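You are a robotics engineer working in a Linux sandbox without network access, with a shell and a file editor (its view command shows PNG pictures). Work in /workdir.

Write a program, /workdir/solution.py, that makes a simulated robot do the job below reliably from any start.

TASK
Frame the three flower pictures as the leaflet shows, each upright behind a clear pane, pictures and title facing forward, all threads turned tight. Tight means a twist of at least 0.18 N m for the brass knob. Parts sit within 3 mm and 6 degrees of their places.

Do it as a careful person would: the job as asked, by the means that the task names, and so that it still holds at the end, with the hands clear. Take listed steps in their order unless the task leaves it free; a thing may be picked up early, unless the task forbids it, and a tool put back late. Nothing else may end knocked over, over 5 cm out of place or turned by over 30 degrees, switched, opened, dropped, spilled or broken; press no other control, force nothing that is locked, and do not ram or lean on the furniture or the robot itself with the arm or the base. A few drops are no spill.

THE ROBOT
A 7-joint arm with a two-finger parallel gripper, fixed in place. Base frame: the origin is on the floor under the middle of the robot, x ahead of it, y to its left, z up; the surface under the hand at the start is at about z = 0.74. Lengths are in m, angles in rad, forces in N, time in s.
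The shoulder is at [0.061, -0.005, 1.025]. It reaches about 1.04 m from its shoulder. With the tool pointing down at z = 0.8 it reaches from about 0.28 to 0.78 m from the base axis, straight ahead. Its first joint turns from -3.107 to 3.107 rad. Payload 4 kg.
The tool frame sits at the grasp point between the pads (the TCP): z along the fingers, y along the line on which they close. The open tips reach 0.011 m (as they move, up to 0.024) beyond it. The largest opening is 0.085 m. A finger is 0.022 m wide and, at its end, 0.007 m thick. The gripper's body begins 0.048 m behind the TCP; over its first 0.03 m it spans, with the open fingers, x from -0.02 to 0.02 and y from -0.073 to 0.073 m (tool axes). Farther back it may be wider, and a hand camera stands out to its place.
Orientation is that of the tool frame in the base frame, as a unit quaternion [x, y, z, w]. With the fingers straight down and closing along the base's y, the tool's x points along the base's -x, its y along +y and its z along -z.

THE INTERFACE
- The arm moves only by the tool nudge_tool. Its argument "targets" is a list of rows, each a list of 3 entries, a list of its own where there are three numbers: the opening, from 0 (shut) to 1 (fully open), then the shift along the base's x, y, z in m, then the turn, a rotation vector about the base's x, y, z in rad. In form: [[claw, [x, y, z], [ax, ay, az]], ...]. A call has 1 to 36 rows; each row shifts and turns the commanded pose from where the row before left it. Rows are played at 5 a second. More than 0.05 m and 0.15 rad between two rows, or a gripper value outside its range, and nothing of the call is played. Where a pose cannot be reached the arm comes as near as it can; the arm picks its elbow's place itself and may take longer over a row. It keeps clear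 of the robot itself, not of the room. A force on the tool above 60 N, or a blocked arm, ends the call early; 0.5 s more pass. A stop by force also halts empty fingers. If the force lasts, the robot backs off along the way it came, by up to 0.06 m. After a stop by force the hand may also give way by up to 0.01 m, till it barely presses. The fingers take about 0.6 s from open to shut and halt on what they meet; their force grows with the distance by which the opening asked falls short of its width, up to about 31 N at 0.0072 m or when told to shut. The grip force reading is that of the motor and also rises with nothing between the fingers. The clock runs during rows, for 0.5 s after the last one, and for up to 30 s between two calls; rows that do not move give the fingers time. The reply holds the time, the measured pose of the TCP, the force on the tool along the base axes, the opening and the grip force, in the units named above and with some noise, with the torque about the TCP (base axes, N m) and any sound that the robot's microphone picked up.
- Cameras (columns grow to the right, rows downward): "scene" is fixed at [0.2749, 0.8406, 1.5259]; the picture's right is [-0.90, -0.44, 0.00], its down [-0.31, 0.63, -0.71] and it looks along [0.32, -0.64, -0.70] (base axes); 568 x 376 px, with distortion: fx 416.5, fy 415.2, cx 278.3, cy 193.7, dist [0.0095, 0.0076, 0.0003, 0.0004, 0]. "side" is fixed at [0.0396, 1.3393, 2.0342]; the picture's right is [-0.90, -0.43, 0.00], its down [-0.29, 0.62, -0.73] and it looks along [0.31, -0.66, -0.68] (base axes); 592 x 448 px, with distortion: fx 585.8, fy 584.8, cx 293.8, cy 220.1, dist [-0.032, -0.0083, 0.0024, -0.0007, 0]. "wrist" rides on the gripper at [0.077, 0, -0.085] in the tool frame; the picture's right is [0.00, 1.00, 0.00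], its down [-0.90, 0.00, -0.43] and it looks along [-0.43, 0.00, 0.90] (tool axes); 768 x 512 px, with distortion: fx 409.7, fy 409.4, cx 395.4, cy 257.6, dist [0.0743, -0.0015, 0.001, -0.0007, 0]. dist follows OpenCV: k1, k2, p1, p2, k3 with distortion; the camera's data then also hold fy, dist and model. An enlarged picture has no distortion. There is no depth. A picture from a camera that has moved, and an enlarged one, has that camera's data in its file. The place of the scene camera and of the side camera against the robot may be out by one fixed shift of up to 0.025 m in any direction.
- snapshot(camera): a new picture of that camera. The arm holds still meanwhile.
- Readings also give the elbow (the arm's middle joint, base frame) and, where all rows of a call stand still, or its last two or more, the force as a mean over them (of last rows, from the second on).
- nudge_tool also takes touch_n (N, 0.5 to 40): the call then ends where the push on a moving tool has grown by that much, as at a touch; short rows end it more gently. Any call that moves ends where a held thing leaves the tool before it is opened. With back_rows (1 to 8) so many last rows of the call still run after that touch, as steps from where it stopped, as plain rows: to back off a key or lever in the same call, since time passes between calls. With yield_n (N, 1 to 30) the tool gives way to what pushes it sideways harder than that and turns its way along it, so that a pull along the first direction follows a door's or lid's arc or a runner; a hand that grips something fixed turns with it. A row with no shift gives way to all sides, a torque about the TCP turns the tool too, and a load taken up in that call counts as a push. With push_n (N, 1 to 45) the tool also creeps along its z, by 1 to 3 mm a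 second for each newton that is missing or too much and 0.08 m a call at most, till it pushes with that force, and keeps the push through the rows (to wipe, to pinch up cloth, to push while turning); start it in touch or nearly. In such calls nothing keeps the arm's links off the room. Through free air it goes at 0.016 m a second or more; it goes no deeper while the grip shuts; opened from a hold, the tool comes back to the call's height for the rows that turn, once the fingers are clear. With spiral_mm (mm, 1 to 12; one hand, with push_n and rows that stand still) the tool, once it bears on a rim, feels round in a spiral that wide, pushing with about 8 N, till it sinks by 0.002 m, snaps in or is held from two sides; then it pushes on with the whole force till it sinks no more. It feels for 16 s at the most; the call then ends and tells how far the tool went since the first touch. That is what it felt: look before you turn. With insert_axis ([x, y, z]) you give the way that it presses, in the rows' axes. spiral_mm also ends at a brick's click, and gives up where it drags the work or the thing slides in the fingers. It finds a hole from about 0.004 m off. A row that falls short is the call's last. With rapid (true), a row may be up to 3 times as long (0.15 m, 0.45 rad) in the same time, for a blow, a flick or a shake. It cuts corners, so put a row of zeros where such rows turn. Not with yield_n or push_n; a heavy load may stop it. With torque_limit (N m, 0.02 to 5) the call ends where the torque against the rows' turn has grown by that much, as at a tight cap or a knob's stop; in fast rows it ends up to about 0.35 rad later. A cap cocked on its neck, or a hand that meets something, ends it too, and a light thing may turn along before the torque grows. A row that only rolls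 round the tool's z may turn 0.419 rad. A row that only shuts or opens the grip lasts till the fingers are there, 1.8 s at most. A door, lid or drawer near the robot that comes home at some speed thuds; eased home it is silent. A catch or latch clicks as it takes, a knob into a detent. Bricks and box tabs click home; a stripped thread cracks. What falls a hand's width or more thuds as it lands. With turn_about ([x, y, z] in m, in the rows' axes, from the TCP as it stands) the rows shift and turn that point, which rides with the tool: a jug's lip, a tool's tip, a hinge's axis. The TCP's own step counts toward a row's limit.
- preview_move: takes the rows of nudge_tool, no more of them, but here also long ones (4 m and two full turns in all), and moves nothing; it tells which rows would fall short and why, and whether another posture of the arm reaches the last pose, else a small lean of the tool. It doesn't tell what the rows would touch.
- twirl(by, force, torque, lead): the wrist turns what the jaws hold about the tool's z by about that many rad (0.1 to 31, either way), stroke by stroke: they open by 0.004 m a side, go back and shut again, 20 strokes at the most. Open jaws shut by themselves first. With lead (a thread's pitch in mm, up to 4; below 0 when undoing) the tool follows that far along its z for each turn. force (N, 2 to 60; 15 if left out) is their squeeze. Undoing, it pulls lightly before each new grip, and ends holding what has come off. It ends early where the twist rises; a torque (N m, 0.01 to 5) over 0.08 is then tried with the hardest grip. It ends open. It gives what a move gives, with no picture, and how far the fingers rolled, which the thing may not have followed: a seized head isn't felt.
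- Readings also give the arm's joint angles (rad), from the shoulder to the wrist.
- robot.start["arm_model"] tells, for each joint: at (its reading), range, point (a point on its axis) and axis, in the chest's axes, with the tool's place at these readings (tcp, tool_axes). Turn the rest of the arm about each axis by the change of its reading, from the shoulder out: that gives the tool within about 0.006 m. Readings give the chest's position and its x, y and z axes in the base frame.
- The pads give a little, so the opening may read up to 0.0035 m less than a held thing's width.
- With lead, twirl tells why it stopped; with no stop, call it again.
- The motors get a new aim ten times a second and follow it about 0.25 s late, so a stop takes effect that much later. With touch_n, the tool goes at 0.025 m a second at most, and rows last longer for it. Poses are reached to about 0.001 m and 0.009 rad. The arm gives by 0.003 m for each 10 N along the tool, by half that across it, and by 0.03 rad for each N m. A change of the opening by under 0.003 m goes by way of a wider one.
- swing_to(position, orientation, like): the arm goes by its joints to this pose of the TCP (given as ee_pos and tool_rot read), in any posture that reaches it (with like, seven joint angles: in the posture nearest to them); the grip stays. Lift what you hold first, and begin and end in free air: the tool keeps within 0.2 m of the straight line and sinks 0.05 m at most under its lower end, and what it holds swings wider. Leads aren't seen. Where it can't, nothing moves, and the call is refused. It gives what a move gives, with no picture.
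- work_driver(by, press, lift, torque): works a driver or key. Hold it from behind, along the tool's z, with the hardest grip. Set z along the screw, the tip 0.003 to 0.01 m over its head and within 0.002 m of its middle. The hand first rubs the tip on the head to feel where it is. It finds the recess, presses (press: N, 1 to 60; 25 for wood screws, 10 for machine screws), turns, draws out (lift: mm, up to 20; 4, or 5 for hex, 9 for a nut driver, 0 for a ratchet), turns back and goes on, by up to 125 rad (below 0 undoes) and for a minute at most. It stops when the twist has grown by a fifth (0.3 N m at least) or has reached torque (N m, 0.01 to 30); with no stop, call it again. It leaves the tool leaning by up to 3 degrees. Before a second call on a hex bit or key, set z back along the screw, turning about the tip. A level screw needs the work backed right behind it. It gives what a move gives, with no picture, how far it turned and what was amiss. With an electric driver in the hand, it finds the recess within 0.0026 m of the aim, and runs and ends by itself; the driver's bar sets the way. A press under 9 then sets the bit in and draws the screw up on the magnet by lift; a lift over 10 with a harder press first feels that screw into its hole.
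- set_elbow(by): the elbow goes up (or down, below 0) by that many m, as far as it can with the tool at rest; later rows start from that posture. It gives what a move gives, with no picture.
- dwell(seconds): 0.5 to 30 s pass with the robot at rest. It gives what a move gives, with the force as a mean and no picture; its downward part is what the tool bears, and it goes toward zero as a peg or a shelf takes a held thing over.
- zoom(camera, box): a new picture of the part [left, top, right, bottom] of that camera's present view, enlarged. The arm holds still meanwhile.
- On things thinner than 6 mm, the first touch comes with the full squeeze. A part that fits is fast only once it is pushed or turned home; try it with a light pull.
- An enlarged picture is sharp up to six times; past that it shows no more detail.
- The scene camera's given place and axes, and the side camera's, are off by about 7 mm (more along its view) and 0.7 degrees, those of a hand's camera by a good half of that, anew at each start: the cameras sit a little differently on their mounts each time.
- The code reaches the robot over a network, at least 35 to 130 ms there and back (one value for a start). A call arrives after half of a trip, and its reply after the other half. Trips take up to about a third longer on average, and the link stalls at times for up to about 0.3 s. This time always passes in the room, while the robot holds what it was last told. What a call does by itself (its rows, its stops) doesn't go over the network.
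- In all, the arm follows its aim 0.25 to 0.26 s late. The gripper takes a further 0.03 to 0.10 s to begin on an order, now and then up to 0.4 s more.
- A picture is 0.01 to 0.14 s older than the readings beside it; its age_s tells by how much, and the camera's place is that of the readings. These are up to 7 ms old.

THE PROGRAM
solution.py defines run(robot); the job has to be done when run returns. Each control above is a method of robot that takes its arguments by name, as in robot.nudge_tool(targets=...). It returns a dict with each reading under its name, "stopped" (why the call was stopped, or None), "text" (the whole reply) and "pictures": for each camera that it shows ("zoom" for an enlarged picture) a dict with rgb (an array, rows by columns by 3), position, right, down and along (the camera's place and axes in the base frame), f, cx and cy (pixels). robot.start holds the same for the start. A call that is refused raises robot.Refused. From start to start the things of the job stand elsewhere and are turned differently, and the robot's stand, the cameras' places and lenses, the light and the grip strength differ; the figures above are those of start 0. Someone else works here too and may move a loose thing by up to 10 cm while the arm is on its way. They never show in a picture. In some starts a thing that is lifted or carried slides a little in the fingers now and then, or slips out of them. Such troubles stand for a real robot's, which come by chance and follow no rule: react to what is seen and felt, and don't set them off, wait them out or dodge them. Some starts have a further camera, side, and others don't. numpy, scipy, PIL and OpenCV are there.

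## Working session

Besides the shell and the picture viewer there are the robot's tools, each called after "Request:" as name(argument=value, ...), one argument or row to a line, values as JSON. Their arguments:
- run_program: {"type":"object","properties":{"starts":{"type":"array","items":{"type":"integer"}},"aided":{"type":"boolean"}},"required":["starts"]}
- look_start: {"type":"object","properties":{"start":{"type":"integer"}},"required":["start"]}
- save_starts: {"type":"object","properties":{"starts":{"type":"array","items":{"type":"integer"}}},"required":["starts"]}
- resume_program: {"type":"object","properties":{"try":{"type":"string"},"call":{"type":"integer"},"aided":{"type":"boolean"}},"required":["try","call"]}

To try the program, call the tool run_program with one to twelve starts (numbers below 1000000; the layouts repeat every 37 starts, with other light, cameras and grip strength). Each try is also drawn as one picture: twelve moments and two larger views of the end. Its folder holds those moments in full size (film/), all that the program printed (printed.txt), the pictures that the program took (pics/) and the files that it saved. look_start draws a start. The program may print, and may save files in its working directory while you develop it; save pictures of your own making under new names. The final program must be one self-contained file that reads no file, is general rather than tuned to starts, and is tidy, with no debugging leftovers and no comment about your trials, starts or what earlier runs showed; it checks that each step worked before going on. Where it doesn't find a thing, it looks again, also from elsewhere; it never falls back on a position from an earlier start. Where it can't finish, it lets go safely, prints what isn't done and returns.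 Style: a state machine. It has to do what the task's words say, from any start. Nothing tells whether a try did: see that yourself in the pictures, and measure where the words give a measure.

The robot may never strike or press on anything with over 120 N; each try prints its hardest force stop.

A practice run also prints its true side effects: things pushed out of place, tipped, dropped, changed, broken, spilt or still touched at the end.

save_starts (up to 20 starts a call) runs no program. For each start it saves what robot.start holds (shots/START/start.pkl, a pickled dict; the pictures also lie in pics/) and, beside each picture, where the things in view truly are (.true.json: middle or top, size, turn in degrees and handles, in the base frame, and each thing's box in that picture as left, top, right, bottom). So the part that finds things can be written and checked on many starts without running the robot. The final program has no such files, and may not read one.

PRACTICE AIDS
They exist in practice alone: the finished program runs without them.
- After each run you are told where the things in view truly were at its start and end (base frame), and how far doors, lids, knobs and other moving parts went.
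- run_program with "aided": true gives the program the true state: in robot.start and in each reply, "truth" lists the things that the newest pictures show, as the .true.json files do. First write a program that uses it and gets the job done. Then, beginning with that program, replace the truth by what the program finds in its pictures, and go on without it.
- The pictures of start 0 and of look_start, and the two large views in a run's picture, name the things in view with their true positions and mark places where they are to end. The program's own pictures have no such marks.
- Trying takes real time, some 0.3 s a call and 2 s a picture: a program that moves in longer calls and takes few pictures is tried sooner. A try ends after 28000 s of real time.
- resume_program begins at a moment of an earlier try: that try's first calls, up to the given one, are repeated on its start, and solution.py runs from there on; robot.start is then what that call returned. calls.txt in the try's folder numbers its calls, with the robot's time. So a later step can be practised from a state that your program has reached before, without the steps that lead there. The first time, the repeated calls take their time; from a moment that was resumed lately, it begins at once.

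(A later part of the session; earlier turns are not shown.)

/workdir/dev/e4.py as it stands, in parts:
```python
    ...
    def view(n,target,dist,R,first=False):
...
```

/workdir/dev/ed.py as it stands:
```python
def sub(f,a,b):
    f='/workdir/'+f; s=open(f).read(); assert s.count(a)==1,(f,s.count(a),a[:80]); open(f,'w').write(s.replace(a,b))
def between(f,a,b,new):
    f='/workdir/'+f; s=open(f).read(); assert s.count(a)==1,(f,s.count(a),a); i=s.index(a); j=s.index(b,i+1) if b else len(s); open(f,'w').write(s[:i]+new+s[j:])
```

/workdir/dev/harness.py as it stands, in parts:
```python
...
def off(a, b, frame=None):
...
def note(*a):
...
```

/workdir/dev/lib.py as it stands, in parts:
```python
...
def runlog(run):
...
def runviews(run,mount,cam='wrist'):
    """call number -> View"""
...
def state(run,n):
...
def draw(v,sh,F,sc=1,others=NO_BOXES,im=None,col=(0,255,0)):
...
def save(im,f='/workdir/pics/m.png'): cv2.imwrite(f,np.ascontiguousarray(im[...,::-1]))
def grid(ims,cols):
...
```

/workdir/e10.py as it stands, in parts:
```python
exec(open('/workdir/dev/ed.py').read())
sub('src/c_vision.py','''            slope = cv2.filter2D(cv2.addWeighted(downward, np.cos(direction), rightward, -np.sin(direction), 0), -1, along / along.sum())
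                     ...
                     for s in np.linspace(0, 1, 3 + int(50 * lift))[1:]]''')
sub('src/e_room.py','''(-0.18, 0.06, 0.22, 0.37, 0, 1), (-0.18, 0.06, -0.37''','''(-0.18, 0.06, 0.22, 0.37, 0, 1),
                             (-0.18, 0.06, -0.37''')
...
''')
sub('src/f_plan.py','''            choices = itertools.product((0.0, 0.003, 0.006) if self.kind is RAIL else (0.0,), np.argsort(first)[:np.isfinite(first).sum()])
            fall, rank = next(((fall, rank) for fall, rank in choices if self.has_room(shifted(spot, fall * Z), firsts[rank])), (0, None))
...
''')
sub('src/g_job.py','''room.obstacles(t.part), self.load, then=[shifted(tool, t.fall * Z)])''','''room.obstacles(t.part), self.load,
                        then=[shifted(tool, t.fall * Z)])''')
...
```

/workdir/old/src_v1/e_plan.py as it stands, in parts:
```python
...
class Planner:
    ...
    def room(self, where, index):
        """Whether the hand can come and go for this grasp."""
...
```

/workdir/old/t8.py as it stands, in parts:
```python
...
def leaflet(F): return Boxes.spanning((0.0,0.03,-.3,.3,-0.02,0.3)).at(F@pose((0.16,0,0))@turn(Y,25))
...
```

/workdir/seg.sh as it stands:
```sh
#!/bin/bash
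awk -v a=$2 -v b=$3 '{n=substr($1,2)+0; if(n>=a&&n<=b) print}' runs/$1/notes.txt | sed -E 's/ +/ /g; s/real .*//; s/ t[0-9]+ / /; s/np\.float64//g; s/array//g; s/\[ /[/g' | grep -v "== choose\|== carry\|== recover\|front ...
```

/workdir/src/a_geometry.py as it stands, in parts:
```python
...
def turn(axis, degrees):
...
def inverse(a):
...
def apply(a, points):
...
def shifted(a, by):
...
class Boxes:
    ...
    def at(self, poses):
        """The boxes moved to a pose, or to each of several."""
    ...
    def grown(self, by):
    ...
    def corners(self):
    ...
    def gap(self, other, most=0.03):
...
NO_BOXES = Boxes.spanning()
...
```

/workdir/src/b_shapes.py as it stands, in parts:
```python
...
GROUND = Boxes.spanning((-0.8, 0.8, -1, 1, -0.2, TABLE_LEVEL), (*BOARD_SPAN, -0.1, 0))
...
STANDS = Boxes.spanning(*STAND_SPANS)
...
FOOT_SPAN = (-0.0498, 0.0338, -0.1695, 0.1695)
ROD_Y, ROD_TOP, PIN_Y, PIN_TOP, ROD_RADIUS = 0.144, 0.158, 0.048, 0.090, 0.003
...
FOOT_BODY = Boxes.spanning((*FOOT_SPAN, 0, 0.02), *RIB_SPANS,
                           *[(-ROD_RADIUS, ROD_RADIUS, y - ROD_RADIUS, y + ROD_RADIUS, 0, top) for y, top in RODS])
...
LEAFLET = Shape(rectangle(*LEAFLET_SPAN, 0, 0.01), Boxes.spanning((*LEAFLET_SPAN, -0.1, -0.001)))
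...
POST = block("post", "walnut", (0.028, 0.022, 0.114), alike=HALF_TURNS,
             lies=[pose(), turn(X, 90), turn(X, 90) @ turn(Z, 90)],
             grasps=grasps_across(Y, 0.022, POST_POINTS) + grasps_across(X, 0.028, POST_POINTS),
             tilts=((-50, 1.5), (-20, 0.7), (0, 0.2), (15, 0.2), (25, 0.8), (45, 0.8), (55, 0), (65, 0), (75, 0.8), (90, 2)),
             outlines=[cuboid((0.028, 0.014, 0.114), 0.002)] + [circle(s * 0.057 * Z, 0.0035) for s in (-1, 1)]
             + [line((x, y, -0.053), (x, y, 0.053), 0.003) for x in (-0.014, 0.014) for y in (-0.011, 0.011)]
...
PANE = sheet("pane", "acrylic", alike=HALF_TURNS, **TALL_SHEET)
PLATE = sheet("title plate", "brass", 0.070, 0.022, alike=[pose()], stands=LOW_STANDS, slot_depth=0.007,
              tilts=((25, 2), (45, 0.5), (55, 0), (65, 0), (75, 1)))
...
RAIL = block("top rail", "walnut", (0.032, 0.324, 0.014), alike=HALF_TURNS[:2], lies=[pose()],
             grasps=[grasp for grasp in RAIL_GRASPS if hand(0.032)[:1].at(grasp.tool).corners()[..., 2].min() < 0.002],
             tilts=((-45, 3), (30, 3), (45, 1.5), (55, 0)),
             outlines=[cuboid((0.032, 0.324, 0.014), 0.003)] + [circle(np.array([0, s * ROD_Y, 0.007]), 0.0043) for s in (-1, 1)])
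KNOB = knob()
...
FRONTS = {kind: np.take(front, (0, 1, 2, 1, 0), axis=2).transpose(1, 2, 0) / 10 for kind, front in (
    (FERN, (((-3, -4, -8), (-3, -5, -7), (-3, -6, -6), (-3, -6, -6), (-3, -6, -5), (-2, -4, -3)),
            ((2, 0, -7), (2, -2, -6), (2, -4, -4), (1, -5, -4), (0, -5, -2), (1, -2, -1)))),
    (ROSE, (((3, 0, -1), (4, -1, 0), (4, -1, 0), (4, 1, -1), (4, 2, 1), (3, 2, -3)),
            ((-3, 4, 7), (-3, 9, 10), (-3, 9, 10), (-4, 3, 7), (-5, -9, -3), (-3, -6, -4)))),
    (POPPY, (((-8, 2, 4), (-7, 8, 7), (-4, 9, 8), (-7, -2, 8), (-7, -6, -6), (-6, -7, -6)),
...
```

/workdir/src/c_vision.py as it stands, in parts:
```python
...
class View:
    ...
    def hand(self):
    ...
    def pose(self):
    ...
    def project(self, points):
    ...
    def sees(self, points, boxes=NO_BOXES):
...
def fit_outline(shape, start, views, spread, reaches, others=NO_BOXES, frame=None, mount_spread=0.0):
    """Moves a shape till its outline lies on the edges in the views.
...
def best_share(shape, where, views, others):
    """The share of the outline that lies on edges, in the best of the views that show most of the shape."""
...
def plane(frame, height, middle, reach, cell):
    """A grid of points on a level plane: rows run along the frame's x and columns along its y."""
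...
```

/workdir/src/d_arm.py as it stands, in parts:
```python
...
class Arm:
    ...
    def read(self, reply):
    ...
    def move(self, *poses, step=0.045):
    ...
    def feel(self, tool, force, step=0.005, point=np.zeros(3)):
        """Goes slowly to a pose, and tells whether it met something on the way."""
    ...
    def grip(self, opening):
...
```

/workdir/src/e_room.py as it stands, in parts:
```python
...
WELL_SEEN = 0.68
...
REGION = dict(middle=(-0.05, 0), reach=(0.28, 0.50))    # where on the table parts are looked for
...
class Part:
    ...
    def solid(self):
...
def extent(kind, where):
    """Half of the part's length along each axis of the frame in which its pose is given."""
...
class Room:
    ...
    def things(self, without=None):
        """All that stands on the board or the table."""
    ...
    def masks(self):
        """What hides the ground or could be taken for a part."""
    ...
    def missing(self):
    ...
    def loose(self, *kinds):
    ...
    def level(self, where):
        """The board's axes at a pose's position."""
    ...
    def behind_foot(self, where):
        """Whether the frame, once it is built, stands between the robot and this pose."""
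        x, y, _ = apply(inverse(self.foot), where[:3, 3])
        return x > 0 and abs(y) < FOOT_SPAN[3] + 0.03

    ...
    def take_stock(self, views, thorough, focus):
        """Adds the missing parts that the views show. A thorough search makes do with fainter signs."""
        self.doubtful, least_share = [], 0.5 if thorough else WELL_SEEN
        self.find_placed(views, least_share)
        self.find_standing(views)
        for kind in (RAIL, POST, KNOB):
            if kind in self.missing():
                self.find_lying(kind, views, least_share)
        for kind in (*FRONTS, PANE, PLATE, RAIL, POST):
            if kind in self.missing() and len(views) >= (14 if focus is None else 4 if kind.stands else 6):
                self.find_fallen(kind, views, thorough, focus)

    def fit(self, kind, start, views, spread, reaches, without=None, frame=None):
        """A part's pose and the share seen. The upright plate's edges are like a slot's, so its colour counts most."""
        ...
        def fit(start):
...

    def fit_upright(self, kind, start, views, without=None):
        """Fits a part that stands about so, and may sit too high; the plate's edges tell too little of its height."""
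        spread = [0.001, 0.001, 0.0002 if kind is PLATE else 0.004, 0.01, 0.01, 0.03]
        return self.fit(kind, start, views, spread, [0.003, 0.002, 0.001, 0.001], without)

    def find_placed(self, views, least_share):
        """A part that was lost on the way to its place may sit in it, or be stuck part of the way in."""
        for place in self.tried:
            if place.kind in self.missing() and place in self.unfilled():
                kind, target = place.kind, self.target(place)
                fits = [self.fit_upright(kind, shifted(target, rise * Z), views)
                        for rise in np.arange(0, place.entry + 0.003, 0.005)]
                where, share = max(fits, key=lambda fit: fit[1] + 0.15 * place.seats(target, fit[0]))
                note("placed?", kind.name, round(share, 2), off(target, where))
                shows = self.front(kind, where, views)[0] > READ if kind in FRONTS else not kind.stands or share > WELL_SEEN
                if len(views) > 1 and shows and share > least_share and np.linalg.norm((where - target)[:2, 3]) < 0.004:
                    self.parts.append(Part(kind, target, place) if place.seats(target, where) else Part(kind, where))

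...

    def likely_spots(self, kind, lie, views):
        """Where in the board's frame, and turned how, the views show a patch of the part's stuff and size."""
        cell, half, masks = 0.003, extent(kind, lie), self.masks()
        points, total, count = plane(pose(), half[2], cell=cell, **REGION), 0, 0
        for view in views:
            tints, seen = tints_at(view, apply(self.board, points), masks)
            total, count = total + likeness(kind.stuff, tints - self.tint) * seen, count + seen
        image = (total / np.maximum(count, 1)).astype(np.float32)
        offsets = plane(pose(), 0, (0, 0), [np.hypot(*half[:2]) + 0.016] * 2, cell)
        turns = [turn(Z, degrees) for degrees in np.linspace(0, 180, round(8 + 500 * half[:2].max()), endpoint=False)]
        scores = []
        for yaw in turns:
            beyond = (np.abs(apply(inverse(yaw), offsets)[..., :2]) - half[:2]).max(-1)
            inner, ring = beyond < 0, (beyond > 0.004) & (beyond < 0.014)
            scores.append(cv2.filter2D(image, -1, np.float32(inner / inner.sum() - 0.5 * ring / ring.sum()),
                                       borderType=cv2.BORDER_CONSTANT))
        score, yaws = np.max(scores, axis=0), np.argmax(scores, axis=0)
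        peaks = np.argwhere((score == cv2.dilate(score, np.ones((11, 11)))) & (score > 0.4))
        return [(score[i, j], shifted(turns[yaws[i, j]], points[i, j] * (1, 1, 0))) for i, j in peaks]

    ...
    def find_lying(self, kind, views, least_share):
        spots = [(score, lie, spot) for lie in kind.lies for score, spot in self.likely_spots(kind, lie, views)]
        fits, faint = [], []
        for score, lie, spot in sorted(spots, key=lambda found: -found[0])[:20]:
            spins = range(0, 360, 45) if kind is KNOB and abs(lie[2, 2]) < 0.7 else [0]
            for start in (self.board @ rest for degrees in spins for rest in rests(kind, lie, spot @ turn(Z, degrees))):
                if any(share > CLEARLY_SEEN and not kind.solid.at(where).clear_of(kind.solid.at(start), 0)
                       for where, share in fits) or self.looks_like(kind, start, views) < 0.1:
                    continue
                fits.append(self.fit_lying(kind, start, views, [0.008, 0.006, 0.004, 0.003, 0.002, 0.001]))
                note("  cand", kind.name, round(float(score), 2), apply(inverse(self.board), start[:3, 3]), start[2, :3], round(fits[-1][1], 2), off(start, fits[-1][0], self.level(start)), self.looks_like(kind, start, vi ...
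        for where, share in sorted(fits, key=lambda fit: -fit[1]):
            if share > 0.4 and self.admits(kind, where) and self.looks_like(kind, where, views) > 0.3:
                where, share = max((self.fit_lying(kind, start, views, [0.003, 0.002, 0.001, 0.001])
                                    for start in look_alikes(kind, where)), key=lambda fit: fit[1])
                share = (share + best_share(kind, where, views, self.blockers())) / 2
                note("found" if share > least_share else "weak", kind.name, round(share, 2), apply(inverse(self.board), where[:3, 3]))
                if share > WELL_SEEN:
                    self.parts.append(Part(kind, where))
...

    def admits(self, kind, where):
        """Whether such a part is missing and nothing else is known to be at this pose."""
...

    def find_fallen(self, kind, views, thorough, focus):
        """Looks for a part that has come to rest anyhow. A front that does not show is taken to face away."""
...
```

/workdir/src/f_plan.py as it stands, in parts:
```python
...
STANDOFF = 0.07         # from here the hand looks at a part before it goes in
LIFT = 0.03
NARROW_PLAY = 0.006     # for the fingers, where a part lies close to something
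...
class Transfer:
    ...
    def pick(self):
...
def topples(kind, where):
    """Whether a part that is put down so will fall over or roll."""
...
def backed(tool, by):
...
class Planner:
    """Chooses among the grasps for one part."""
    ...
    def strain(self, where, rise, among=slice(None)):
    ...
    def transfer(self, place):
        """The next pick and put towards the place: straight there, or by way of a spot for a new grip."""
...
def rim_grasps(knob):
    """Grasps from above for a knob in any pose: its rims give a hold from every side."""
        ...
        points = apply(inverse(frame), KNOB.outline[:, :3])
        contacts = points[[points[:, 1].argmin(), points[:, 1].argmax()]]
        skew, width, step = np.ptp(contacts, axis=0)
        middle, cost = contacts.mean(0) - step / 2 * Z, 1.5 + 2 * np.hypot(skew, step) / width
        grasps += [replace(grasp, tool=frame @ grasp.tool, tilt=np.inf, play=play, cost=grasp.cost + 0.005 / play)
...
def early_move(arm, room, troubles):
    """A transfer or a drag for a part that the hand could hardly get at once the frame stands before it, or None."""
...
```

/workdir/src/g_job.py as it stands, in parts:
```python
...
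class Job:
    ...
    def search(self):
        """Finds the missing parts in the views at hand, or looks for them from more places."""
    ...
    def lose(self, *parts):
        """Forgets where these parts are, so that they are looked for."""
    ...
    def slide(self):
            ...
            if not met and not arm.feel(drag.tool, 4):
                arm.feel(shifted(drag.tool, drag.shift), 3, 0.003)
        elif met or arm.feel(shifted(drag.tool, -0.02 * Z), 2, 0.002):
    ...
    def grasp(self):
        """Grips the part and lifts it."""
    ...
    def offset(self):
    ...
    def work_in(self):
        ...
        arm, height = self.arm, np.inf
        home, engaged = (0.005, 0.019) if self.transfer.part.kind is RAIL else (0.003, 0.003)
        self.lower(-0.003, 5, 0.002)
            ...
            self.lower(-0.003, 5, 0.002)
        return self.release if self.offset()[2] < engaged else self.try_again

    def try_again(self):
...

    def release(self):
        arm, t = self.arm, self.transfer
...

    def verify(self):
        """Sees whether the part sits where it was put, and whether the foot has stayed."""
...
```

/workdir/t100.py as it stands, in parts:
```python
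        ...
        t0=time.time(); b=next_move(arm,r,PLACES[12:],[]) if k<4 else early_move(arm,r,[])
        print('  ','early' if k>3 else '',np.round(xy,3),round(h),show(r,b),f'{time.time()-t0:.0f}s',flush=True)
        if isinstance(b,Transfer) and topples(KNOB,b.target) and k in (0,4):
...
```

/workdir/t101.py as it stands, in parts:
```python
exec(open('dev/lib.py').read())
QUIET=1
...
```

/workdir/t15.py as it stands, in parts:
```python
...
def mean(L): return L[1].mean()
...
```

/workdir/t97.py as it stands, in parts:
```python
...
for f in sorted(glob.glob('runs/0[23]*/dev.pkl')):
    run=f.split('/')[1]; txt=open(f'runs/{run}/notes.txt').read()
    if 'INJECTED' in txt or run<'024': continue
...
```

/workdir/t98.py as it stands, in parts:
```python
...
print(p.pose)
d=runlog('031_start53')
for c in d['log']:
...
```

```bash
cd /workdir && cat > e1.py <<'EOF'
exec(open('/workdir/dev/ed.py').read())
f='src/e_room.py'
between(f,'    def fit_upright(','    def find_placed(','''    def fit_upright(self, kind, start, views, without=None):
        """Fits a part that stands about so, and may sit too high: the rail also at one end only."""
        spread, fits = [0.001, 0.001, 0.0002 if kind is PLATE else 0.004, 0.01, 0.01, 0.03], []
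        for side in (0, -1, 1) if kind is RAIL else (0,):
            end = pose(side * ROD_Y * Y)
            fits.append(self.fit(kind, start @ end @ turn(X, -2.8 * side) @ inverse(end), views, spread,
                                 [0.003, 0.002, 0.001, 0.001], without))
        note("ends", [round(float(fit[1]), 2) for fit in fits]) if kind is RAIL else 0
        return max(fits, key=lambda fit: fit[1] + 0.05 * (fit is fits[0]))

''')
sub(f,'''    def likely_spots(self, kind, lie, views):
        """Where in the board's frame, and turned how, the views show a patch of the part's stuff and size."""''','''    def likely_spots(self, kind, lie, views, level=0.0):
        """Where in the board's frame, and turned how, the views show a patch of the part's stuff and size on this level."""''')
sub(f,'plane(pose(), half[2], cell=cell, **REGION)','plane(pose(), level + half[2], cell=cell, **REGION)')
sub(f,'''    def find_fallen(self, kind''','''    def find_perched(self, views, least_share):
        """Looks for a knob that has come to rest on something or against it."""
        spots = [(score, shifted(spot, (level + 0.013) * Z)) for level in (0, 0.01, 0.02, 0.03, 0.148)
                 for score, spot in self.likely_spots(KNOB, turn(Y, 90), views, level)]
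        blockers, fits = self.blockers(), []
        for _, spot in sorted(spots, key=lambda found: -found[0])[:3]:
            middle = self.board @ spot
            near = sorted((view for view in views if view.sees(middle[None, :3, 3], view.hand + blockers)),
                          key=lambda view: np.linalg.norm(view.eye - middle[:3, 3]))[:4]
            for tilt, heading in itertools.product((0, 45, 72, 90, 125, 180), range(0, 360, 45)) if len(near) > 1 else ():
                if tilt % 180 or not heading:
                    fits.append(fit_outline(KNOB, middle @ turn(Z, heading) @ turn(Y, tilt), near, [0.005] * 3 + [0.2, 0.2, 0],
                                            [0.008, 0.006, 0.004, 0.003, 0.002, 0.001, 0.001], blockers))
        note("perched", [(round(float(s), 2), apply(inverse(self.board), w[:3, 3]), w[:3, 2].round(2)) for w, s in sorted(fits, key=lambda fit: -fit[1])[:3]])
        for where, share in sorted(fits, key=lambda fit: -fit[1])[:1]:
            if self.admits(KNOB, where):
                (self.parts if share > min(least_share, 0.6) else self.doubtful).append(Part(KNOB, where))

    def find_fallen(self, kind''')
sub(f,'''        for kind in (*FRONTS, PANE, PLATE, RAIL, POST):
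            if kind in self.missing() and len''','''        if KNOB in self.missing() and len(views) >= (12 if focus is None else 4):
            self.find_perched(views, least_share)
        for kind in (*FRONTS, PANE, PLATE, RAIL, POST):
            if kind in self.missing() and len''')
sub(f,'''        """Whether the frame, once it is built, stands between the robot and this pose."""''','''        """Whether this pose is on the foot, or where the frame will stand between it and the robot."""''')
sub(f,'return x > 0 and abs(y)','return x > FOOT_SPAN[0] and abs(y)')
sub('src/f_plan.py','''        contacts = points[[points[:, 1].argmin(), points[:, 1].argmax()]]
        skew, width, step = np.ptp(contacts, axis=0)
''','''        contacts = np.array([points[side > side.max() - 0.0005].mean(0) for side in (points[:, 1], -points[:, 1])])
        skew, width, step = np.ptp(contacts, axis=0)
''')
sub('src/g_job.py','(0.005, 0.019) if','(0.002, 0.019) if')
sub('src/g_job.py','arm.feel(shifted(drag.tool, drag.shift), 3, 0.003)','arm.feel(shifted(drag.tool, drag.shift), 5, 0.003)')
EOF
python e1.py; cat > t102.py <<'EOF'
exec(open('dev/lib.py').read())
import re
if sys.argv[1]=='0':
  for run in ['036_start343','036_start36','036_start41','032_start81','032_start79','032_start87','031_start53','033_start60','032_start85']:
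    t=open(f'runs/{run}/notes.txt').read(); n=int(re.search(r'plan top rail[^\n]*0\.141\].*?#(\d+) t\d+ put',t,re.S)[1])
    S=state(run,n); r=S['room']; V=runviews(run,S['arm'].mount); p=[p for p in r.parts if p.kind is RAIL][0]
    w,s=r.fit_upright(RAIL,p.pose,[V[n]],p); print(run,n,off(p.pose,w))
else:
  run='036_start66'; S=state(run,140); r=S['room']; V=runviews(run,S['arm'].mount); vs=[v for k,v in V.items() if k>136]
  for m in (4,6,12):
    rr=copy.copy(r); rr.parts=list(r.parts); t0=time.time(); rr.find_perched(vs[:m],WELL_SEEN); print(m,rr.missing().total(),f'{time.time()-t0:.0f}s')
  for run,n in (('036_start59',70),('036_start59',153),('036_start36',54)):
    S=state(run,n); r=S['room']; r.drags=[]; print([p.pose[2,2].round(1) for p in r.loose(KNOB)]); m=early_move(S['arm'],r,[]); print(type(m).__name__, isinstance(m,Transfer) and (m.cost,m.grasp.width,m.grasp.play,m.pick[:3,2]))
  d=runlog('036_start59')
  for c in d['log']:
    if c[0] in (75,76,180): print(c[0],c[3]['text'][:330].replace('\n','|'))
EOF
(timeout 250 python t102.py 0 > /tmp/a0 2>&1 &) ; timeout 250 python t102.py 1 > /tmp/a1 2>&1; sleep 15; cat /tmp/a0 /tmp/a1 | sed 's/np.float64//g; s/array//g; s/[()]//g; s/  */ /g'; ./seg.sh 036_start36 54 80; ./seg.sh 036_start66 52 124 | grep -v "not found"
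```

```text
 ends [0.73, 1.0, 0.33]
036_start343 217 [0.3 -0.2 4.6 | 49 0 -9]
 ends [0.83, 0.38, 0.84]
036_start36 181 [0.1 0.3 -0.8 | 6 0 -3]
 ends [0.82, 0.34, 0.65]
036_start41 183 [0.3 0.3 -1.4 | 4 0 -1]
 ends [0.68, 0.23, 0.8]
032_start81 338 [0.2 0.3 8.1 | -49 0 1]
 ends [0.78, 0.41, 0.84]
032_start79 305 [0.9 0.2 7.6 | -47 1 6]
 ends [0.79, 0.24, 0.68]
032_start87 343 [0.2 0.2 -0.8 | 3 -0 -2]
 ends [0.82, 0.7, 0.4]
031_start53 385 [-0.3 0.5 -1.4 | 1 -0 -8]
 ends [0.82, 0.36, 0.24]
033_start60 176 [0.5 0.2 -1.2 | 4 -0 -5]
 ends [0.78, 0.4, 0.67]
032_start85 338 [0.2 0.3 -0.7 | 6 0 -3]
 perched [0.33, [-0.112, -0.202, 0.036], [0.04, 0.97, 0.24], 0.32, [-0.113, -0.204, 0.033], [ 0.63, 0.49, -0.6 ], 0.32, [-0.114, -0.203, 0.034], [ 0.7 , 0.71, -0. ]]
4 2 1s
 perched []
6 2 1s
 perched []
12 2 1s
[-1.0, 1.0]
Transfer 3.962889478606482, 0.025, 0.014, [ 0., 0., -1.]
[1.0, -1.0]
Transfer 3.9646637973477454, 0.025, 0.014, [ 0., 0., -1.]
[1.0, 1.0]
Transfer 4.4711113997350225, 0.026, 0.014, [-0. , 0.174, -0.985]
75 time: 179.4|ee_pos: [0.6641, 0.2517, 0.7851]|tool_rot: [1.0, -0.002, 0.004, 0.002]|wrist_force: [0.0, 0.0, 0.3]|torque: [-0.01, 0.01, 0.03]|opening: 0.0|grasp_force: 16.1|joint angles: [0.192, 1.134, -0.562, 0.93, 0.552, 1.196, -0.674]|elbow: [0.4343, 0.0648, 1.2049]|joints allow a turn about the tool's z of: [2.967, -3.84]|ches
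76 time: 181.2|ee_pos: [0.6645, 0.2407, 0.7854]|tool_rot: [1.0, -0.002, 0.003, 0.002]|wrist_force: [0.2, -0.6, 0.2]|torque: [-0.02, 0.01, 0.02]|opening: 0.0|grasp_force: 15.8|joint angles: [0.162, 1.131, -0.588, 0.955, 0.578, 1.19, -0.675]|elbow: [0.4342, 0.0553, 1.2059]|joints allow a turn about the tool's z of: [2.967, -3.84]|che
180 time: 410.2|ee_pos: [0.6636, 0.2214, 0.7852]|tool_rot: [1.0, -0.004, -0.002, 0.0]|wrist_force: [0.3, 0.7, -0.1]|torque: [0.01, 0.0, 0.0]|opening: 0.0|grasp_force: 17.0|joint angles: [0.258, 1.058, -0.227, 0.991, 0.22, 1.117, -0.475]|elbow: [0.4161, 0.0871, 1.232]|joints allow a turn about the tool's z of: [2.967, -3.84]|chest po
#54 found knob 0.770 [0.047 0.129 0.015]
#54 plan knob [0.047 0.129 0.015] to [-0.159 0.021 0.015] tilt inf cost 4.520 fall 0.000 0.014
#57 seen 0.940 [-0.4 0.4 0.0 | 0 -0 0]
#63 gripped 0.027 26.100 [-0.1 0.0 -0.3 | -6 2 2] [-0.6, 0.5, 0.7]
#67 held 1 0.839 end [-0.0 0.0 0.2 | 2 2 1] 0.027
#69 over [-0.1 -0.3 4.8] [-3. -0. 2.] [0.1, -0.2, -0.1] [-0.03, 0.04, -0.02]
#70 lower -0.003 True [-0. 1.1 0.1] [-3. -0. 2.] [-0.7, -0.8, -0.8] [-0.01, 0.0, 0.0]
#73 put 0.900 [0.9 0.4 -0.6 | -1 0 -1] foot 0.862 [0.5 -0.4 0.0 | 0 -0 -4] 0.001
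#73 plan post [-0.153 -0.371 0.014] to [0. 0.144 0.077] tilt 75 cost 1.100 fall 0.000 0.016
#76 seen 0.777 [-0.7 1.2 -0.0 | -0 -0 3]
#52 INJECTED DROP 12 [0.529 0.245 0.909] 0.000
#52 SETBACK in carry the held thing left the tool
#60 found top rail 0.760 [-0.105 0. 0.007]
#60 weak knob 0.560 [0.169 0.075 0. ]
#60 weak knob 0.560 [0.169 0.075 0. ]
#67 weak knob 0.580 [0.168 0.075 0. ]
#67 weak knob 0.620 [0.168 0.075 0. ]
#67 weak knob 0.560 [0.168 0.074 0. ]
#67 weak knob 0.580 [0.168 0.075 0. ]
#67 weak knob 0.430 [0.168 0.071 0.003]
#74 weak knob 0.620 [0.168 0.075 0. ]
#74 weak knob 0.570 [0.168 0.075 0. ]
#74 weak knob 0.590 [0.168 0.074 0. ]
#74 weak knob 0.580 [0.168 0.074 0. ]
#81 weak knob 0.630 [0.168 0.075 0. ]
#81 weak knob 0.460 [0.17 0.073 0.003]
#81 weak knob 0.570 [0.168 0.075 0. ]
#81 weak knob 0.600 [0.168 0.075 0. ]
#81 weak knob 0.580 [0.168 0.074 0. ]
#88 weak knob 0.630 [0.168 0.075 0. ]
#88 weak knob 0.460 [0.17 0.073 0.003]
#88 weak knob 0.570 [0.168 0.075 0. ]
#88 weak knob 0.600 [0.168 0.075 0. ]
#88 weak knob 0.580 [0.168 0.074 0. ]
#95 found knob 0.530 [0.173 0.074 0. ]
#95 found knob 0.550 [0.169 0.076 0. ]
#95 found knob 0.550 [0.169 0.076 0. ]
#95 found knob 0.550 [0.168 0.076 0. ]
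#95 found knob 0.530 [0.174 0.072 0. ]
#95 weak knob 0.500 [0.173 0.074 0. ]
#95 weak knob 0.460 [0.17 0.073 0.003]
#95 plan knob [0.168 0.076 0. ] to [-0.157 0.01 0.012] tilt inf cost 2.393 fall 0.000 0.014
#98 other? 0.361 0.360 [-0.1 -0.1 0.0 | -0 0 0]
#98 seen 0.361 [-1.9 -0.7 -0.0 | -0 0 2]
#98 SETBACK in approach the knob is not where it was
#99 weak knob 0.560 [0.18 0.078 0. ]
#99 weak knob 0.570 [0.18 0.078 0. ]
#99 weak knob 0.620 [0.18 0.078 0. ]
#99 weak knob 0.460 [0.181 0.08 0. ]
#99 weak knob 0.410 [0.185 0.081 0. ]
#99 weak knob 0.360 [0.176 0.077 0.003]
#105 weak knob 0.660 [0.181 0.078 0. ]
#105 weak knob 0.650 [0.18 0.078 0. ]
#105 weak knob 0.650 [0.181 0.078 0. ]
#105 weak knob 0.470 [0.184 0.071 0. ]
#105 weak knob 0.660 [0.18 0.078 0. ]
#105 weak knob 0.500 [0.176 0.077 0. ]
#105 weak knob 0.450 [0.183 0.082 0. ]
#111 weak knob 0.650 [0.181 0.078 0. ]
#111 weak knob 0.540 [0.181 0.08 0. ]
#111 weak knob 0.470 [0.18 0.073 0. ]
#111 weak knob 0.540 [0.178 0.081 0. ]
#111 weak knob 0.460 [0.18 0.078 0. ]
#111 weak knob 0.610 [0.18 0.078 0. ]
#111 weak knob 0.460 [0.179 0.074 0. ]
#111 weak knob 0.550 [0.182 0.077 0. ]
#111 weak knob 0.410 [0.174 0.077 0.003]
#117 weak knob 0.650 [0.181 0.078 0. ]
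#117 weak knob 0.540 [0.181 0.08 0. ]
#117 weak knob 0.470 [0.18 0.073 0. ]
#117 weak knob 0.540 [0.178 0.081 0. ]
#117 weak knob 0.460 [0.18 0.078 0. ]
#117 weak knob 0.610 [0.18 0.078 0. ]
#117 weak knob 0.460 [0.179 0.074 0. ]
#117 weak knob 0.550 [0.182 0.077 0. ]
#117 weak knob 0.410 [0.174 0.077 0.003]
#123 found knob 0.690 [0.181 0.078 0. ]
#123 plan knob [0.181 0.078 0. ] to [-0.172 -0.146 0.015] tilt -50 cost 2.235 fall 0.000 0.016
```

```bash
cd /workdir && cat > t102.py <<'EOF'
exec(open('dev/lib.py').read())
run='036_start66'; S=state(run,140); r=S['room']; V=runviews(run,S['arm'].mount); vs=[v for k,v in V.items() if k>136]
print(r.missing().keys().__len__(), [k.name for k in r.missing()])
P=apply(r.board,np.array([[0.004,0.058,0.033]])); ims=[]
for v in vs[:12]:
    u=v.project(P)[0]; print(u.round(), v.sees(P,v.hand+r.masks()),end=';')
    ims.append(cv2.resize(cv2.getRectSubPix(v.rgb,(100,100),tuple(map(float,u))),None,fx=2,fy=2))
save(grid(ims,6))
for lv in (0,.01,.02,.03,.148): print(lv,[(round(float(s),2),p[:2,3]) for s,p in r.likely_spots(KNOB,turn(Y,90),vs[:6],lv)])
EOF
python t102.py | sed 's/np.float64//g; s/array//g; s/[()]//g; s/  */ /g'
```

```text
2 ['top rail', 'knob']
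[282. 151.] [ True];[301. 83.] [False];[427. 306.] [ True];[ 130. -102.] [False];[615. 917.] [False];[-67. 895.] [False];[396. 233.] [False];[-331. 98.] [False];[431. 206.] [ True];[917. 949.] [False];[371. 72.] [False];[-277. 138.] [False];0 [0.41, [-0.2 , -0.21], 0.41, [-0.2 , -0.207], 0.41, [-0.197, -0.21 ], 0.4, [-0.11 , -0.207]]
0.01 [0.41, [-0.194, -0.204], 0.41, [-0.11 , -0.207]]
0.02 [0.41, [-0.191, -0.201], 0.41, [-0.116, -0.204]]
0.03 []
0.148 []
```

View /workdir/pics/m.png

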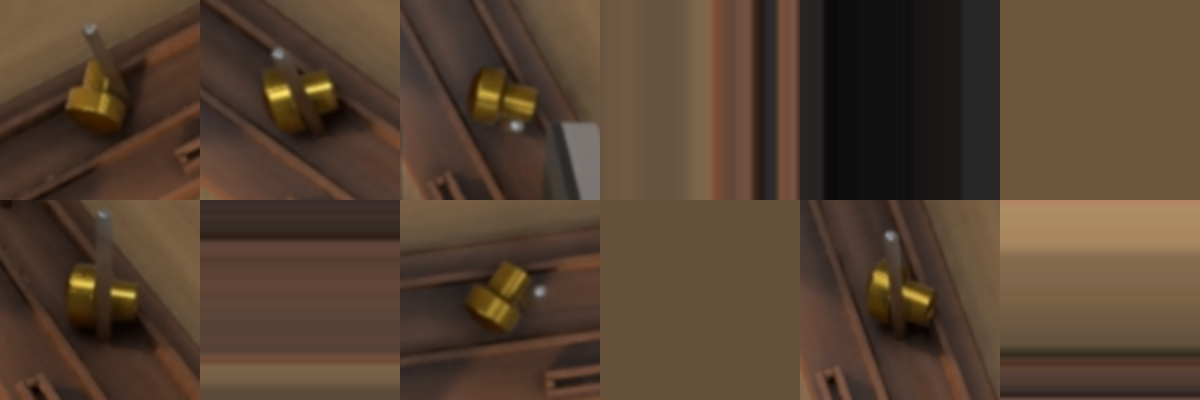

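```bash
cd /workdir && cat > e1.py <<'EOF'
exec(open('/workdir/dev/ed.py').read())
f='src/e_room.py'
sub(f,'def likely_spots(self, kind, lie, views, level=0.0):','def likely_spots(self, kind, lie, views, masks, level=0.0):')
sub(f,'cell, half, masks = 0.003, extent(kind, lie), self.masks()','cell, half = 0.003, extent(kind, lie)')
sub(f,'for score, spot in self.likely_spots(kind, lie, views)]','for score, spot in self.likely_spots(kind, lie, views, self.masks())]')
sub(f,'''        spots = [(score, shifted(spot, (level + 0.013) * Z)) for level in (0, 0.01, 0.02, 0.03, 0.148)
                 for score, spot in self.likely_spots(KNOB, turn(Y, 90), views, level)]
''','''        yellow = sum((p.solid.grown(0.0015) for p in self.parts if p.kind.stuff == "brass"), NO_BOXES)
        spots = [(score, shifted(spot, (level + 0.013) * Z)) for level in (-0.01, 0, 0.01, 0.02, 0.03, 0.148)
                 for score, spot in self.likely_spots(KNOB, turn(Y, 90), views, yellow, level)]
''')
sub(f,'view.sees(middle[None, :3, 3], view.hand + blockers)),','view.sees(middle[None, :3, 3], view.hand)),')
sub(f,'key=lambda view: np.linalg.norm(view.eye - middle[:3, 3]))[:4]','key=lambda view: np.linalg.norm(view.eye - middle[:3, 3]))[:5]')
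sub(f,'for _, spot in sorted(spots, key=lambda found: -found[0])[:3]:','for _, spot in sorted(spots, key=lambda found: -found[0])[:5]:')
sub(f,'if kind is RAIL else (0,):','if kind is RAIL and len(views) > 1 else (0,):')
sub(f,'may sit too high: the rail also at one end only."""','may sit too high. Several views tell that of one end of the rail too."""')
g='src/g_job.py'
sub(g,'''        return self.release if self.offset()[2] < engaged else self.try_again
''','''        if self.offset()[2] <= home:
            return self.release
        return self.leave if self.offset()[2] < engaged else self.try_again
''')
between(g,'    def release(self):','    def verify(self):','''    def let_go(self):
        arm, t = self.arm, self.transfer
        arm.grip(t.grasp.opening)
        t.part.pose, t.part.place, self.held = t.target, t.place, None
        arm.move(backed(arm.pose, STANDOFF), step=0.025)

    def release(self):
        if topples(self.transfer.part.kind, self.transfer.target):
            return self.leave
        self.let_go()
        return self.verify

    def leave(self):
        """Lets go of a part that will settle by itself; where it has got to is then seen anew."""
        self.let_go()
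        self.room.tumbled.add(self.transfer.part.kind)
        self.lose(self.transfer.part)
        return self.choose

''')
EOF
python e1.py; grep -n "tumbled" src/*.py | cut -c1-170; cat > t102.py <<'EOF'
exec(open('dev/lib.py').read())
for run,n,a,b in (('036_start66',140,136,999),('036_start66',56,52,95),('036_start66',104,97,123)):
  S=state(run,n); r=S['room']; V=runviews(run,S['arm'].mount); vs=[v for k,v in V.items() if b>=k>a]
  for m in (4,6,12):
    rr=copy.copy(r); rr.parts=list(r.parts); t0=time.time(); rr.find_perched(vs[:m],WELL_SEEN); print(m,rr.missing()[KNOB],f'{time.time()-t0:.0f}s')
  if not rr.missing()[KNOB]:
    m=early_move(S['arm'],rr,[]); print(type(m).__name__, isinstance(m,Transfer) and (m.part.kind.name,m.cost,m.grasp.width,m.grasp.play,m.pick[:3,2]), isinstance(m,Drag) and m.shift)
EOF
python t102.py | sed 's/np.float64//g; s/array//g; s/[()]//g; s/  */ /g' | cut -c1-170
```

```text
src/e_room.py:191:        self.tumbled = set()        # the kinds of which a part has been dropped
src/e_room.py:386:        sought = self.missing().keys() - self.tumbled
src/g_job.py:308:        if share > (0.35 if part.kind in room.tumbled and part.kind.stands else 0.48):
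src/g_job.py:553:        self.room.tumbled.add(self.transfer.part.kind)
src/g_job.py:650:            self.room.tumbled.add(t.part.kind)
 perched [0.77, [0.005, 0.058, 0.034], [-0.73, 0.69, -0.05], 0.76, [0.009, 0.06 , 0.013], [ 1. , -0.02, 0.02], 0.73, [0.004, 0.057, 0.036], [-0.75, 0.67, 0.03]]
4 0 3s
 perched [0.77, [0.005, 0.058, 0.034], [-0.73, 0.69, -0.05], 0.76, [0.009, 0.06 , 0.013], [ 1. , -0.02, 0.02], 0.73, [0.004, 0.057, 0.036], [-0.75, 0.67, 0.03]]
6 0 3s
 perched [0.73, [0.005, 0.058, 0.033], [-0.77, 0.63, 0.09], 0.69, [0.004, 0.058, 0.035], [-0.74, 0.67, 0.02], 0.68, [0.004, 0.058, 0.034], [-0.75, 0.66, 0.02]]
12 0 5s
Transfer 'knob', 2.0510242016485707, 0.033, 0.014, [-0., 0., -1.] False
 perched [0.68, [ 0.177, 0.079, -0.001], [-0.62, -0.45, 0.64], 0.6, [0.18 , 0.077, 0.003], [-0.97, -0.21, -0.09], 0.58, [0.167, 0.073, 0.009], [ 0.74, 0.3 , -0.61]]
4 0 4s
 perched [0.73, [-0.086, 0.23 , 0.017], [ 0.01, -0.03, 1. ], 0.67, [0.18 , 0.078, 0.002], [-0.98, -0.21, -0.07], 0.59, [ 0.176, 0.079, -0.002], [-0.54, -0.48, 0.7 ]]
6 1 5s
 perched [0.76, [-0.086, 0.231, 0.016], [ 0.01, -0.02, 1. ], 0.62, [0.181, 0.078, 0.002], [-0.98, -0.2 , -0.07], 0.56, [0.175, 0.075, 0.003], [ 0.41, 0.49, -0.77]]
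12 1 7s
 perched [0.59, [0.18 , 0.078, 0. ], [-0.97, -0.23, -0.01], 0.58, [0.18 , 0.078, 0.001], [-0.79, -0.26, -0.56], 0.58, [ 0.18 , 0.078, -0. ], [-0.97, -0.23, 0.01]]
4 1 4s
 perched [0.59, [0.18 , 0.078, 0. ], [-0.97, -0.23, -0.01], 0.58, [0.18 , 0.078, 0.001], [-0.79, -0.26, -0.56], 0.58, [ 0.18 , 0.078, -0. ], [-0.97, -0.23, 0.01]]
6 1 4s
 perched [0.63, [0.18 , 0.078, 0.002], [-0.97, -0.23, -0.03], 0.56, [0.18 , 0.078, 0.004], [-0.97, -0.23, -0.05], 0.55, [0.18 , 0.078, 0. ], [-0.97, -0.23, 0.01]]
12 0 5s
Transfer 'knob', 2.2345751559388263, 0.025, 0.016, [ 0.645, 0.154, -0.748] False
```

```bash
cd /workdir && cat > e1.py <<'EOF'
exec(open('/workdir/dev/ed.py').read())
f='src/e_room.py'
between(f,'    def find_perched(','    def find_fallen(','''    def find_perched(self, views, least_share):
        """Looks for a knob that has come to rest on something or against it."""
        yellow = sum((p.solid.grown(0.003) for p in self.parts if p.kind.stuff == "brass"), NO_BOXES)
        spots = [(score, self.board @ shifted(spot, (level + 0.013) * Z)) for level in (-0.01, 0, 0.01, 0.02, 0.03, 0.148)
                 for score, spot in self.likely_spots(KNOB, turn(Y, 90), views, yellow, level)]
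        blockers, fits = self.blockers(), []
        turns = [pose(), turn(Y, 180)] + [turn(Z, heading) @ turn(Y, tilt)
                                          for heading in range(0, 360, 45) for tilt in (45, 72, 90, 125)]
        for _, spot in sorted(spots, key=lambda found: -found[0])[:5]:
            near = sorted((view for view in views if view.sees(spot[None, :3, 3], view.hand)),
                          key=lambda view: np.linalg.norm(view.eye - spot[:3, 3]))[:5]
            for turned in turns if len(near) > 1 else ():
                where, share = fit_outline(KNOB, spot @ turned, near, [0.005] * 3 + [0.2, 0.2, 0],
                                           [0.008, 0.006, 0.004, 0.003, 0.002, 0.001, 0.001], blockers)
                if KNOB.solid.at(where).gap(blockers + GROUND.at(self.board)) > -0.003:
                    fits.append((where, (share + best_share(KNOB, where, near, blockers)) / 2))
        note("perched", [(round(float(s), 2), apply(inverse(self.board), w[:3, 3]), w[:3, 2].round(2)) for w, s in sorted(fits, key=lambda fit: -fit[1])[:3]])
        if fits:
            where, share = max(fits, key=lambda fit: fit[1])
            (self.parts if share > max(least_share, 0.55) else self.doubtful).append(Part(KNOB, where))

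''')
sub(f,'len(views) >= (12 if focus is None else 4):\n            self.find_perched','len(views) >= (12 if focus is None else 6):\n            self.find_perched')
EOF
python e1.py; sed -i 's/for m in (4,6,12)/for m in (6,12)/' t102.py; python t102.py | sed 's/np.float64//g; s/array//g; s/[()]//g; s/  */ /g' | cut -c1-170; ./seg.sh 036_start343 64 82 | grep -v "not found"; ./seg.sh 036_start41 154 164 | grep -v "not found"; ./seg.sh 036_start343 95 110 | head -8
```

```text
 perched [0.77, [0.005, 0.058, 0.034], [-0.73, 0.69, -0.05], 0.75, [0.004, 0.058, 0.037], [-0.76, 0.65, 0.09], 0.72, [0.004, 0.058, 0.035], [-0.75, 0.66, 0.09]]
6 0 4s
 perched [0.82, [0.005, 0.058, 0.033], [-0.77, 0.63, 0.09], 0.74, [0.004, 0.058, 0.034], [-0.75, 0.66, 0.02], 0.74, [0.004, 0.058, 0.035], [-0.74, 0.67, 0.02]]
12 0 7s
Transfer 'knob', 2.0510242016485707, 0.033, 0.014, [-0., 0., -1.] False
 perched [0.68, [0.18 , 0.078, 0.002], [-0.98, -0.21, -0.07], 0.64, [0.168, 0.074, 0.007], [ 0.75, 0.28, -0.61], 0.61, [0.174, 0.075, 0.003], [ 0.46, 0.47, -0.76]]
6 1 7s
 perched [0.63, [0.181, 0.078, 0.002], [-0.98, -0.2 , -0.07], 0.61, [0.175, 0.075, 0.003], [ 0.41, 0.49, -0.77], 0.6, [0.17 , 0.073, 0.008], [ 0.47, 0.47, -0.75]]
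12 1 9s
 perched [0.64, [0.18 , 0.078, 0. ], [-0.97, -0.23, -0.01], 0.6, [ 0.18 , 0.078, -0. ], [-0.97, -0.23, 0.01], 0.59, [0.179, 0.078, 0.004], [-0.97, -0.23, 0.04]]
6 1 7s
 perched [0.65, [0.18 , 0.078, 0.002], [-0.97, -0.23, -0.03], 0.62, [0.18 , 0.078, 0.004], [-0.97, -0.23, -0.05], 0.61, [0.18 , 0.078, 0. ], [-0.97, -0.23, 0.01]]
12 1 7s
#64 found knob 0.850 [0.07 0.023 0.015]
#64 plan knob [0.07 0.023 0.015] to [-0.042 0.249 0.015] tilt 5 cost 1.500 fall 0.000 0.016
#67 seen 0.926 [-0.1 0.2 -0.0 | 0 -0 0]
#71 at grasp True [1.0 -0.1 -6.3 | -2 4 8] [-0.5, 0.3, 1.1]
#71 gripped 0.041 0.100 [1.0 -0.1 -6.3 | -2 4 8] [-0.5, 0.3, 1.1]
#73 SETBACK in grasp the fingers missed the knob
#82 found knob 0.880 [0.085 -0.017 0.015]
#82 plan knob [0.085 -0.017 0.015] to [-0.042 0.249 0.015] tilt 15 cost 1.500 fall 0.000 0.016
#154 put 0.800 [0.8 -0.1 0.5 | -0 -2 -7] foot 0.851 [0.0 0.5 0.0 | -0 -0 1] 0.001
#154 plan top rail [-0.122 0.143 0.007] to [0. 0. 0.141] tilt 55 cost 1.120 fall 0.000 0.016
#157 other? 0.225 0.225 [0.0 -0.0 0.0 | -0 -0 -0]
#157 seen 0.225 [-1.3 1.1 -0.0 | -0 -0 -3]
#157 SETBACK in approach the top rail is not where it was
#158 weak top rail 0.420 [-0.125 0.143 0.007]
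#164 found top rail 0.890 [-0.125 0.144 0.007]
#164 plan top rail [-0.125 0.144 0.007] to [0. 0. 0.141] tilt 55 cost 1.120 fall 0.000 0.016
#95 INJECTED DROP 10 [0.595 0.334 1.012] 0.000
#95 SETBACK in carry the held thing left the tool
#96 not found: knob
#102 found knob 0.860 [0.161 -0.057 0. ]
#102 plan post [-0.153 -0.371 0.014] to [0. 0.144 0.077] tilt 75 cost 1.100 fall 0.000 0.016
#105 seen 0.803 [-0.2 1.4 0.0 | 0 -0 -5]
```

```bash
cd /workdir && cat > t102.py <<'EOF'
exec(open('dev/lib.py').read())
S=state('036_start343',102); r=S['room']; arm=S['arm']; p=[p for p in r.loose(KNOB) if r.behind_foot(p.pose)][0]
print(r.leaflet[:3,3],r.leaflet[:3,1],(inverse(r.board)@p.pose)[:3,2:],p.solid.gap(r.things(p)))
m=early_move(arm,r,[]); print(type(m).__name__)
P=Planner(arm,r,p,[],rim_grasps(p)); st=P.strain(p.pose,LIFT); print(len(st),np.isfinite(st).sum())
res=[]
for i in np.flatnonzero(np.isfinite(st)):
    g=P.grasps[i]
    if g.play==NARROW_PLAY:
        gaps=(hand(g.opening).at([p.pose@g.tool,shifted(p.pose@g.tool,LIFT*Z)])).gaps(P.obstacles); res.append((round(float(gaps.min()),4),int(gaps.argmin()),(p.pose@g.tool)[:3,2].round(2),(p.pose@g.tool)[:3,1].round(2)))
for x in sorted(res,key=lambda x:-x[0])[:5]: print(x)
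print(len(GROUND.corners()),len(STANDS.corners()),len(FOOT_BODY.corners()))
V=runviews('036_start343',arm.mount); v=V[102]; im=draw(v,LEAFLET,r.board@r.leaflet); save(draw(v,KNOB,p.pose,im=im))
EOF
python t102.py | sed 's/np.float64//g; s/array//g; s/[()]//g; s/  */ /g' | cut -c1-170
```

```text
[ 0.17 -0.047 -0.005] [-0.135 0.991 -0.001] [[-0.047 0.161]
 [ 0.95 -0.057]
 [ 0.309 0. ]] -0.004604265487863628
NoneType
6960 3588
-0.0007, 17, [ 0.71, -0. , -0.71], [-0., -1., -0.]
-0.001, 13, [ 0.78, 0.21, -0.59], [ 0.26, -0.97, -0. ]
-0.0012, 17, [ 0.68, 0.18, -0.71], [ 0.26, -0.97, -0. ]
-0.0013, 17, [ 0.48, -0.03, -0.88], [-0.25, 0.95, -0.17]
-0.0013, 17, [ 0.48, -0.03, -0.88], [ 0.25, -0.95, 0.17]
2 7 8
```

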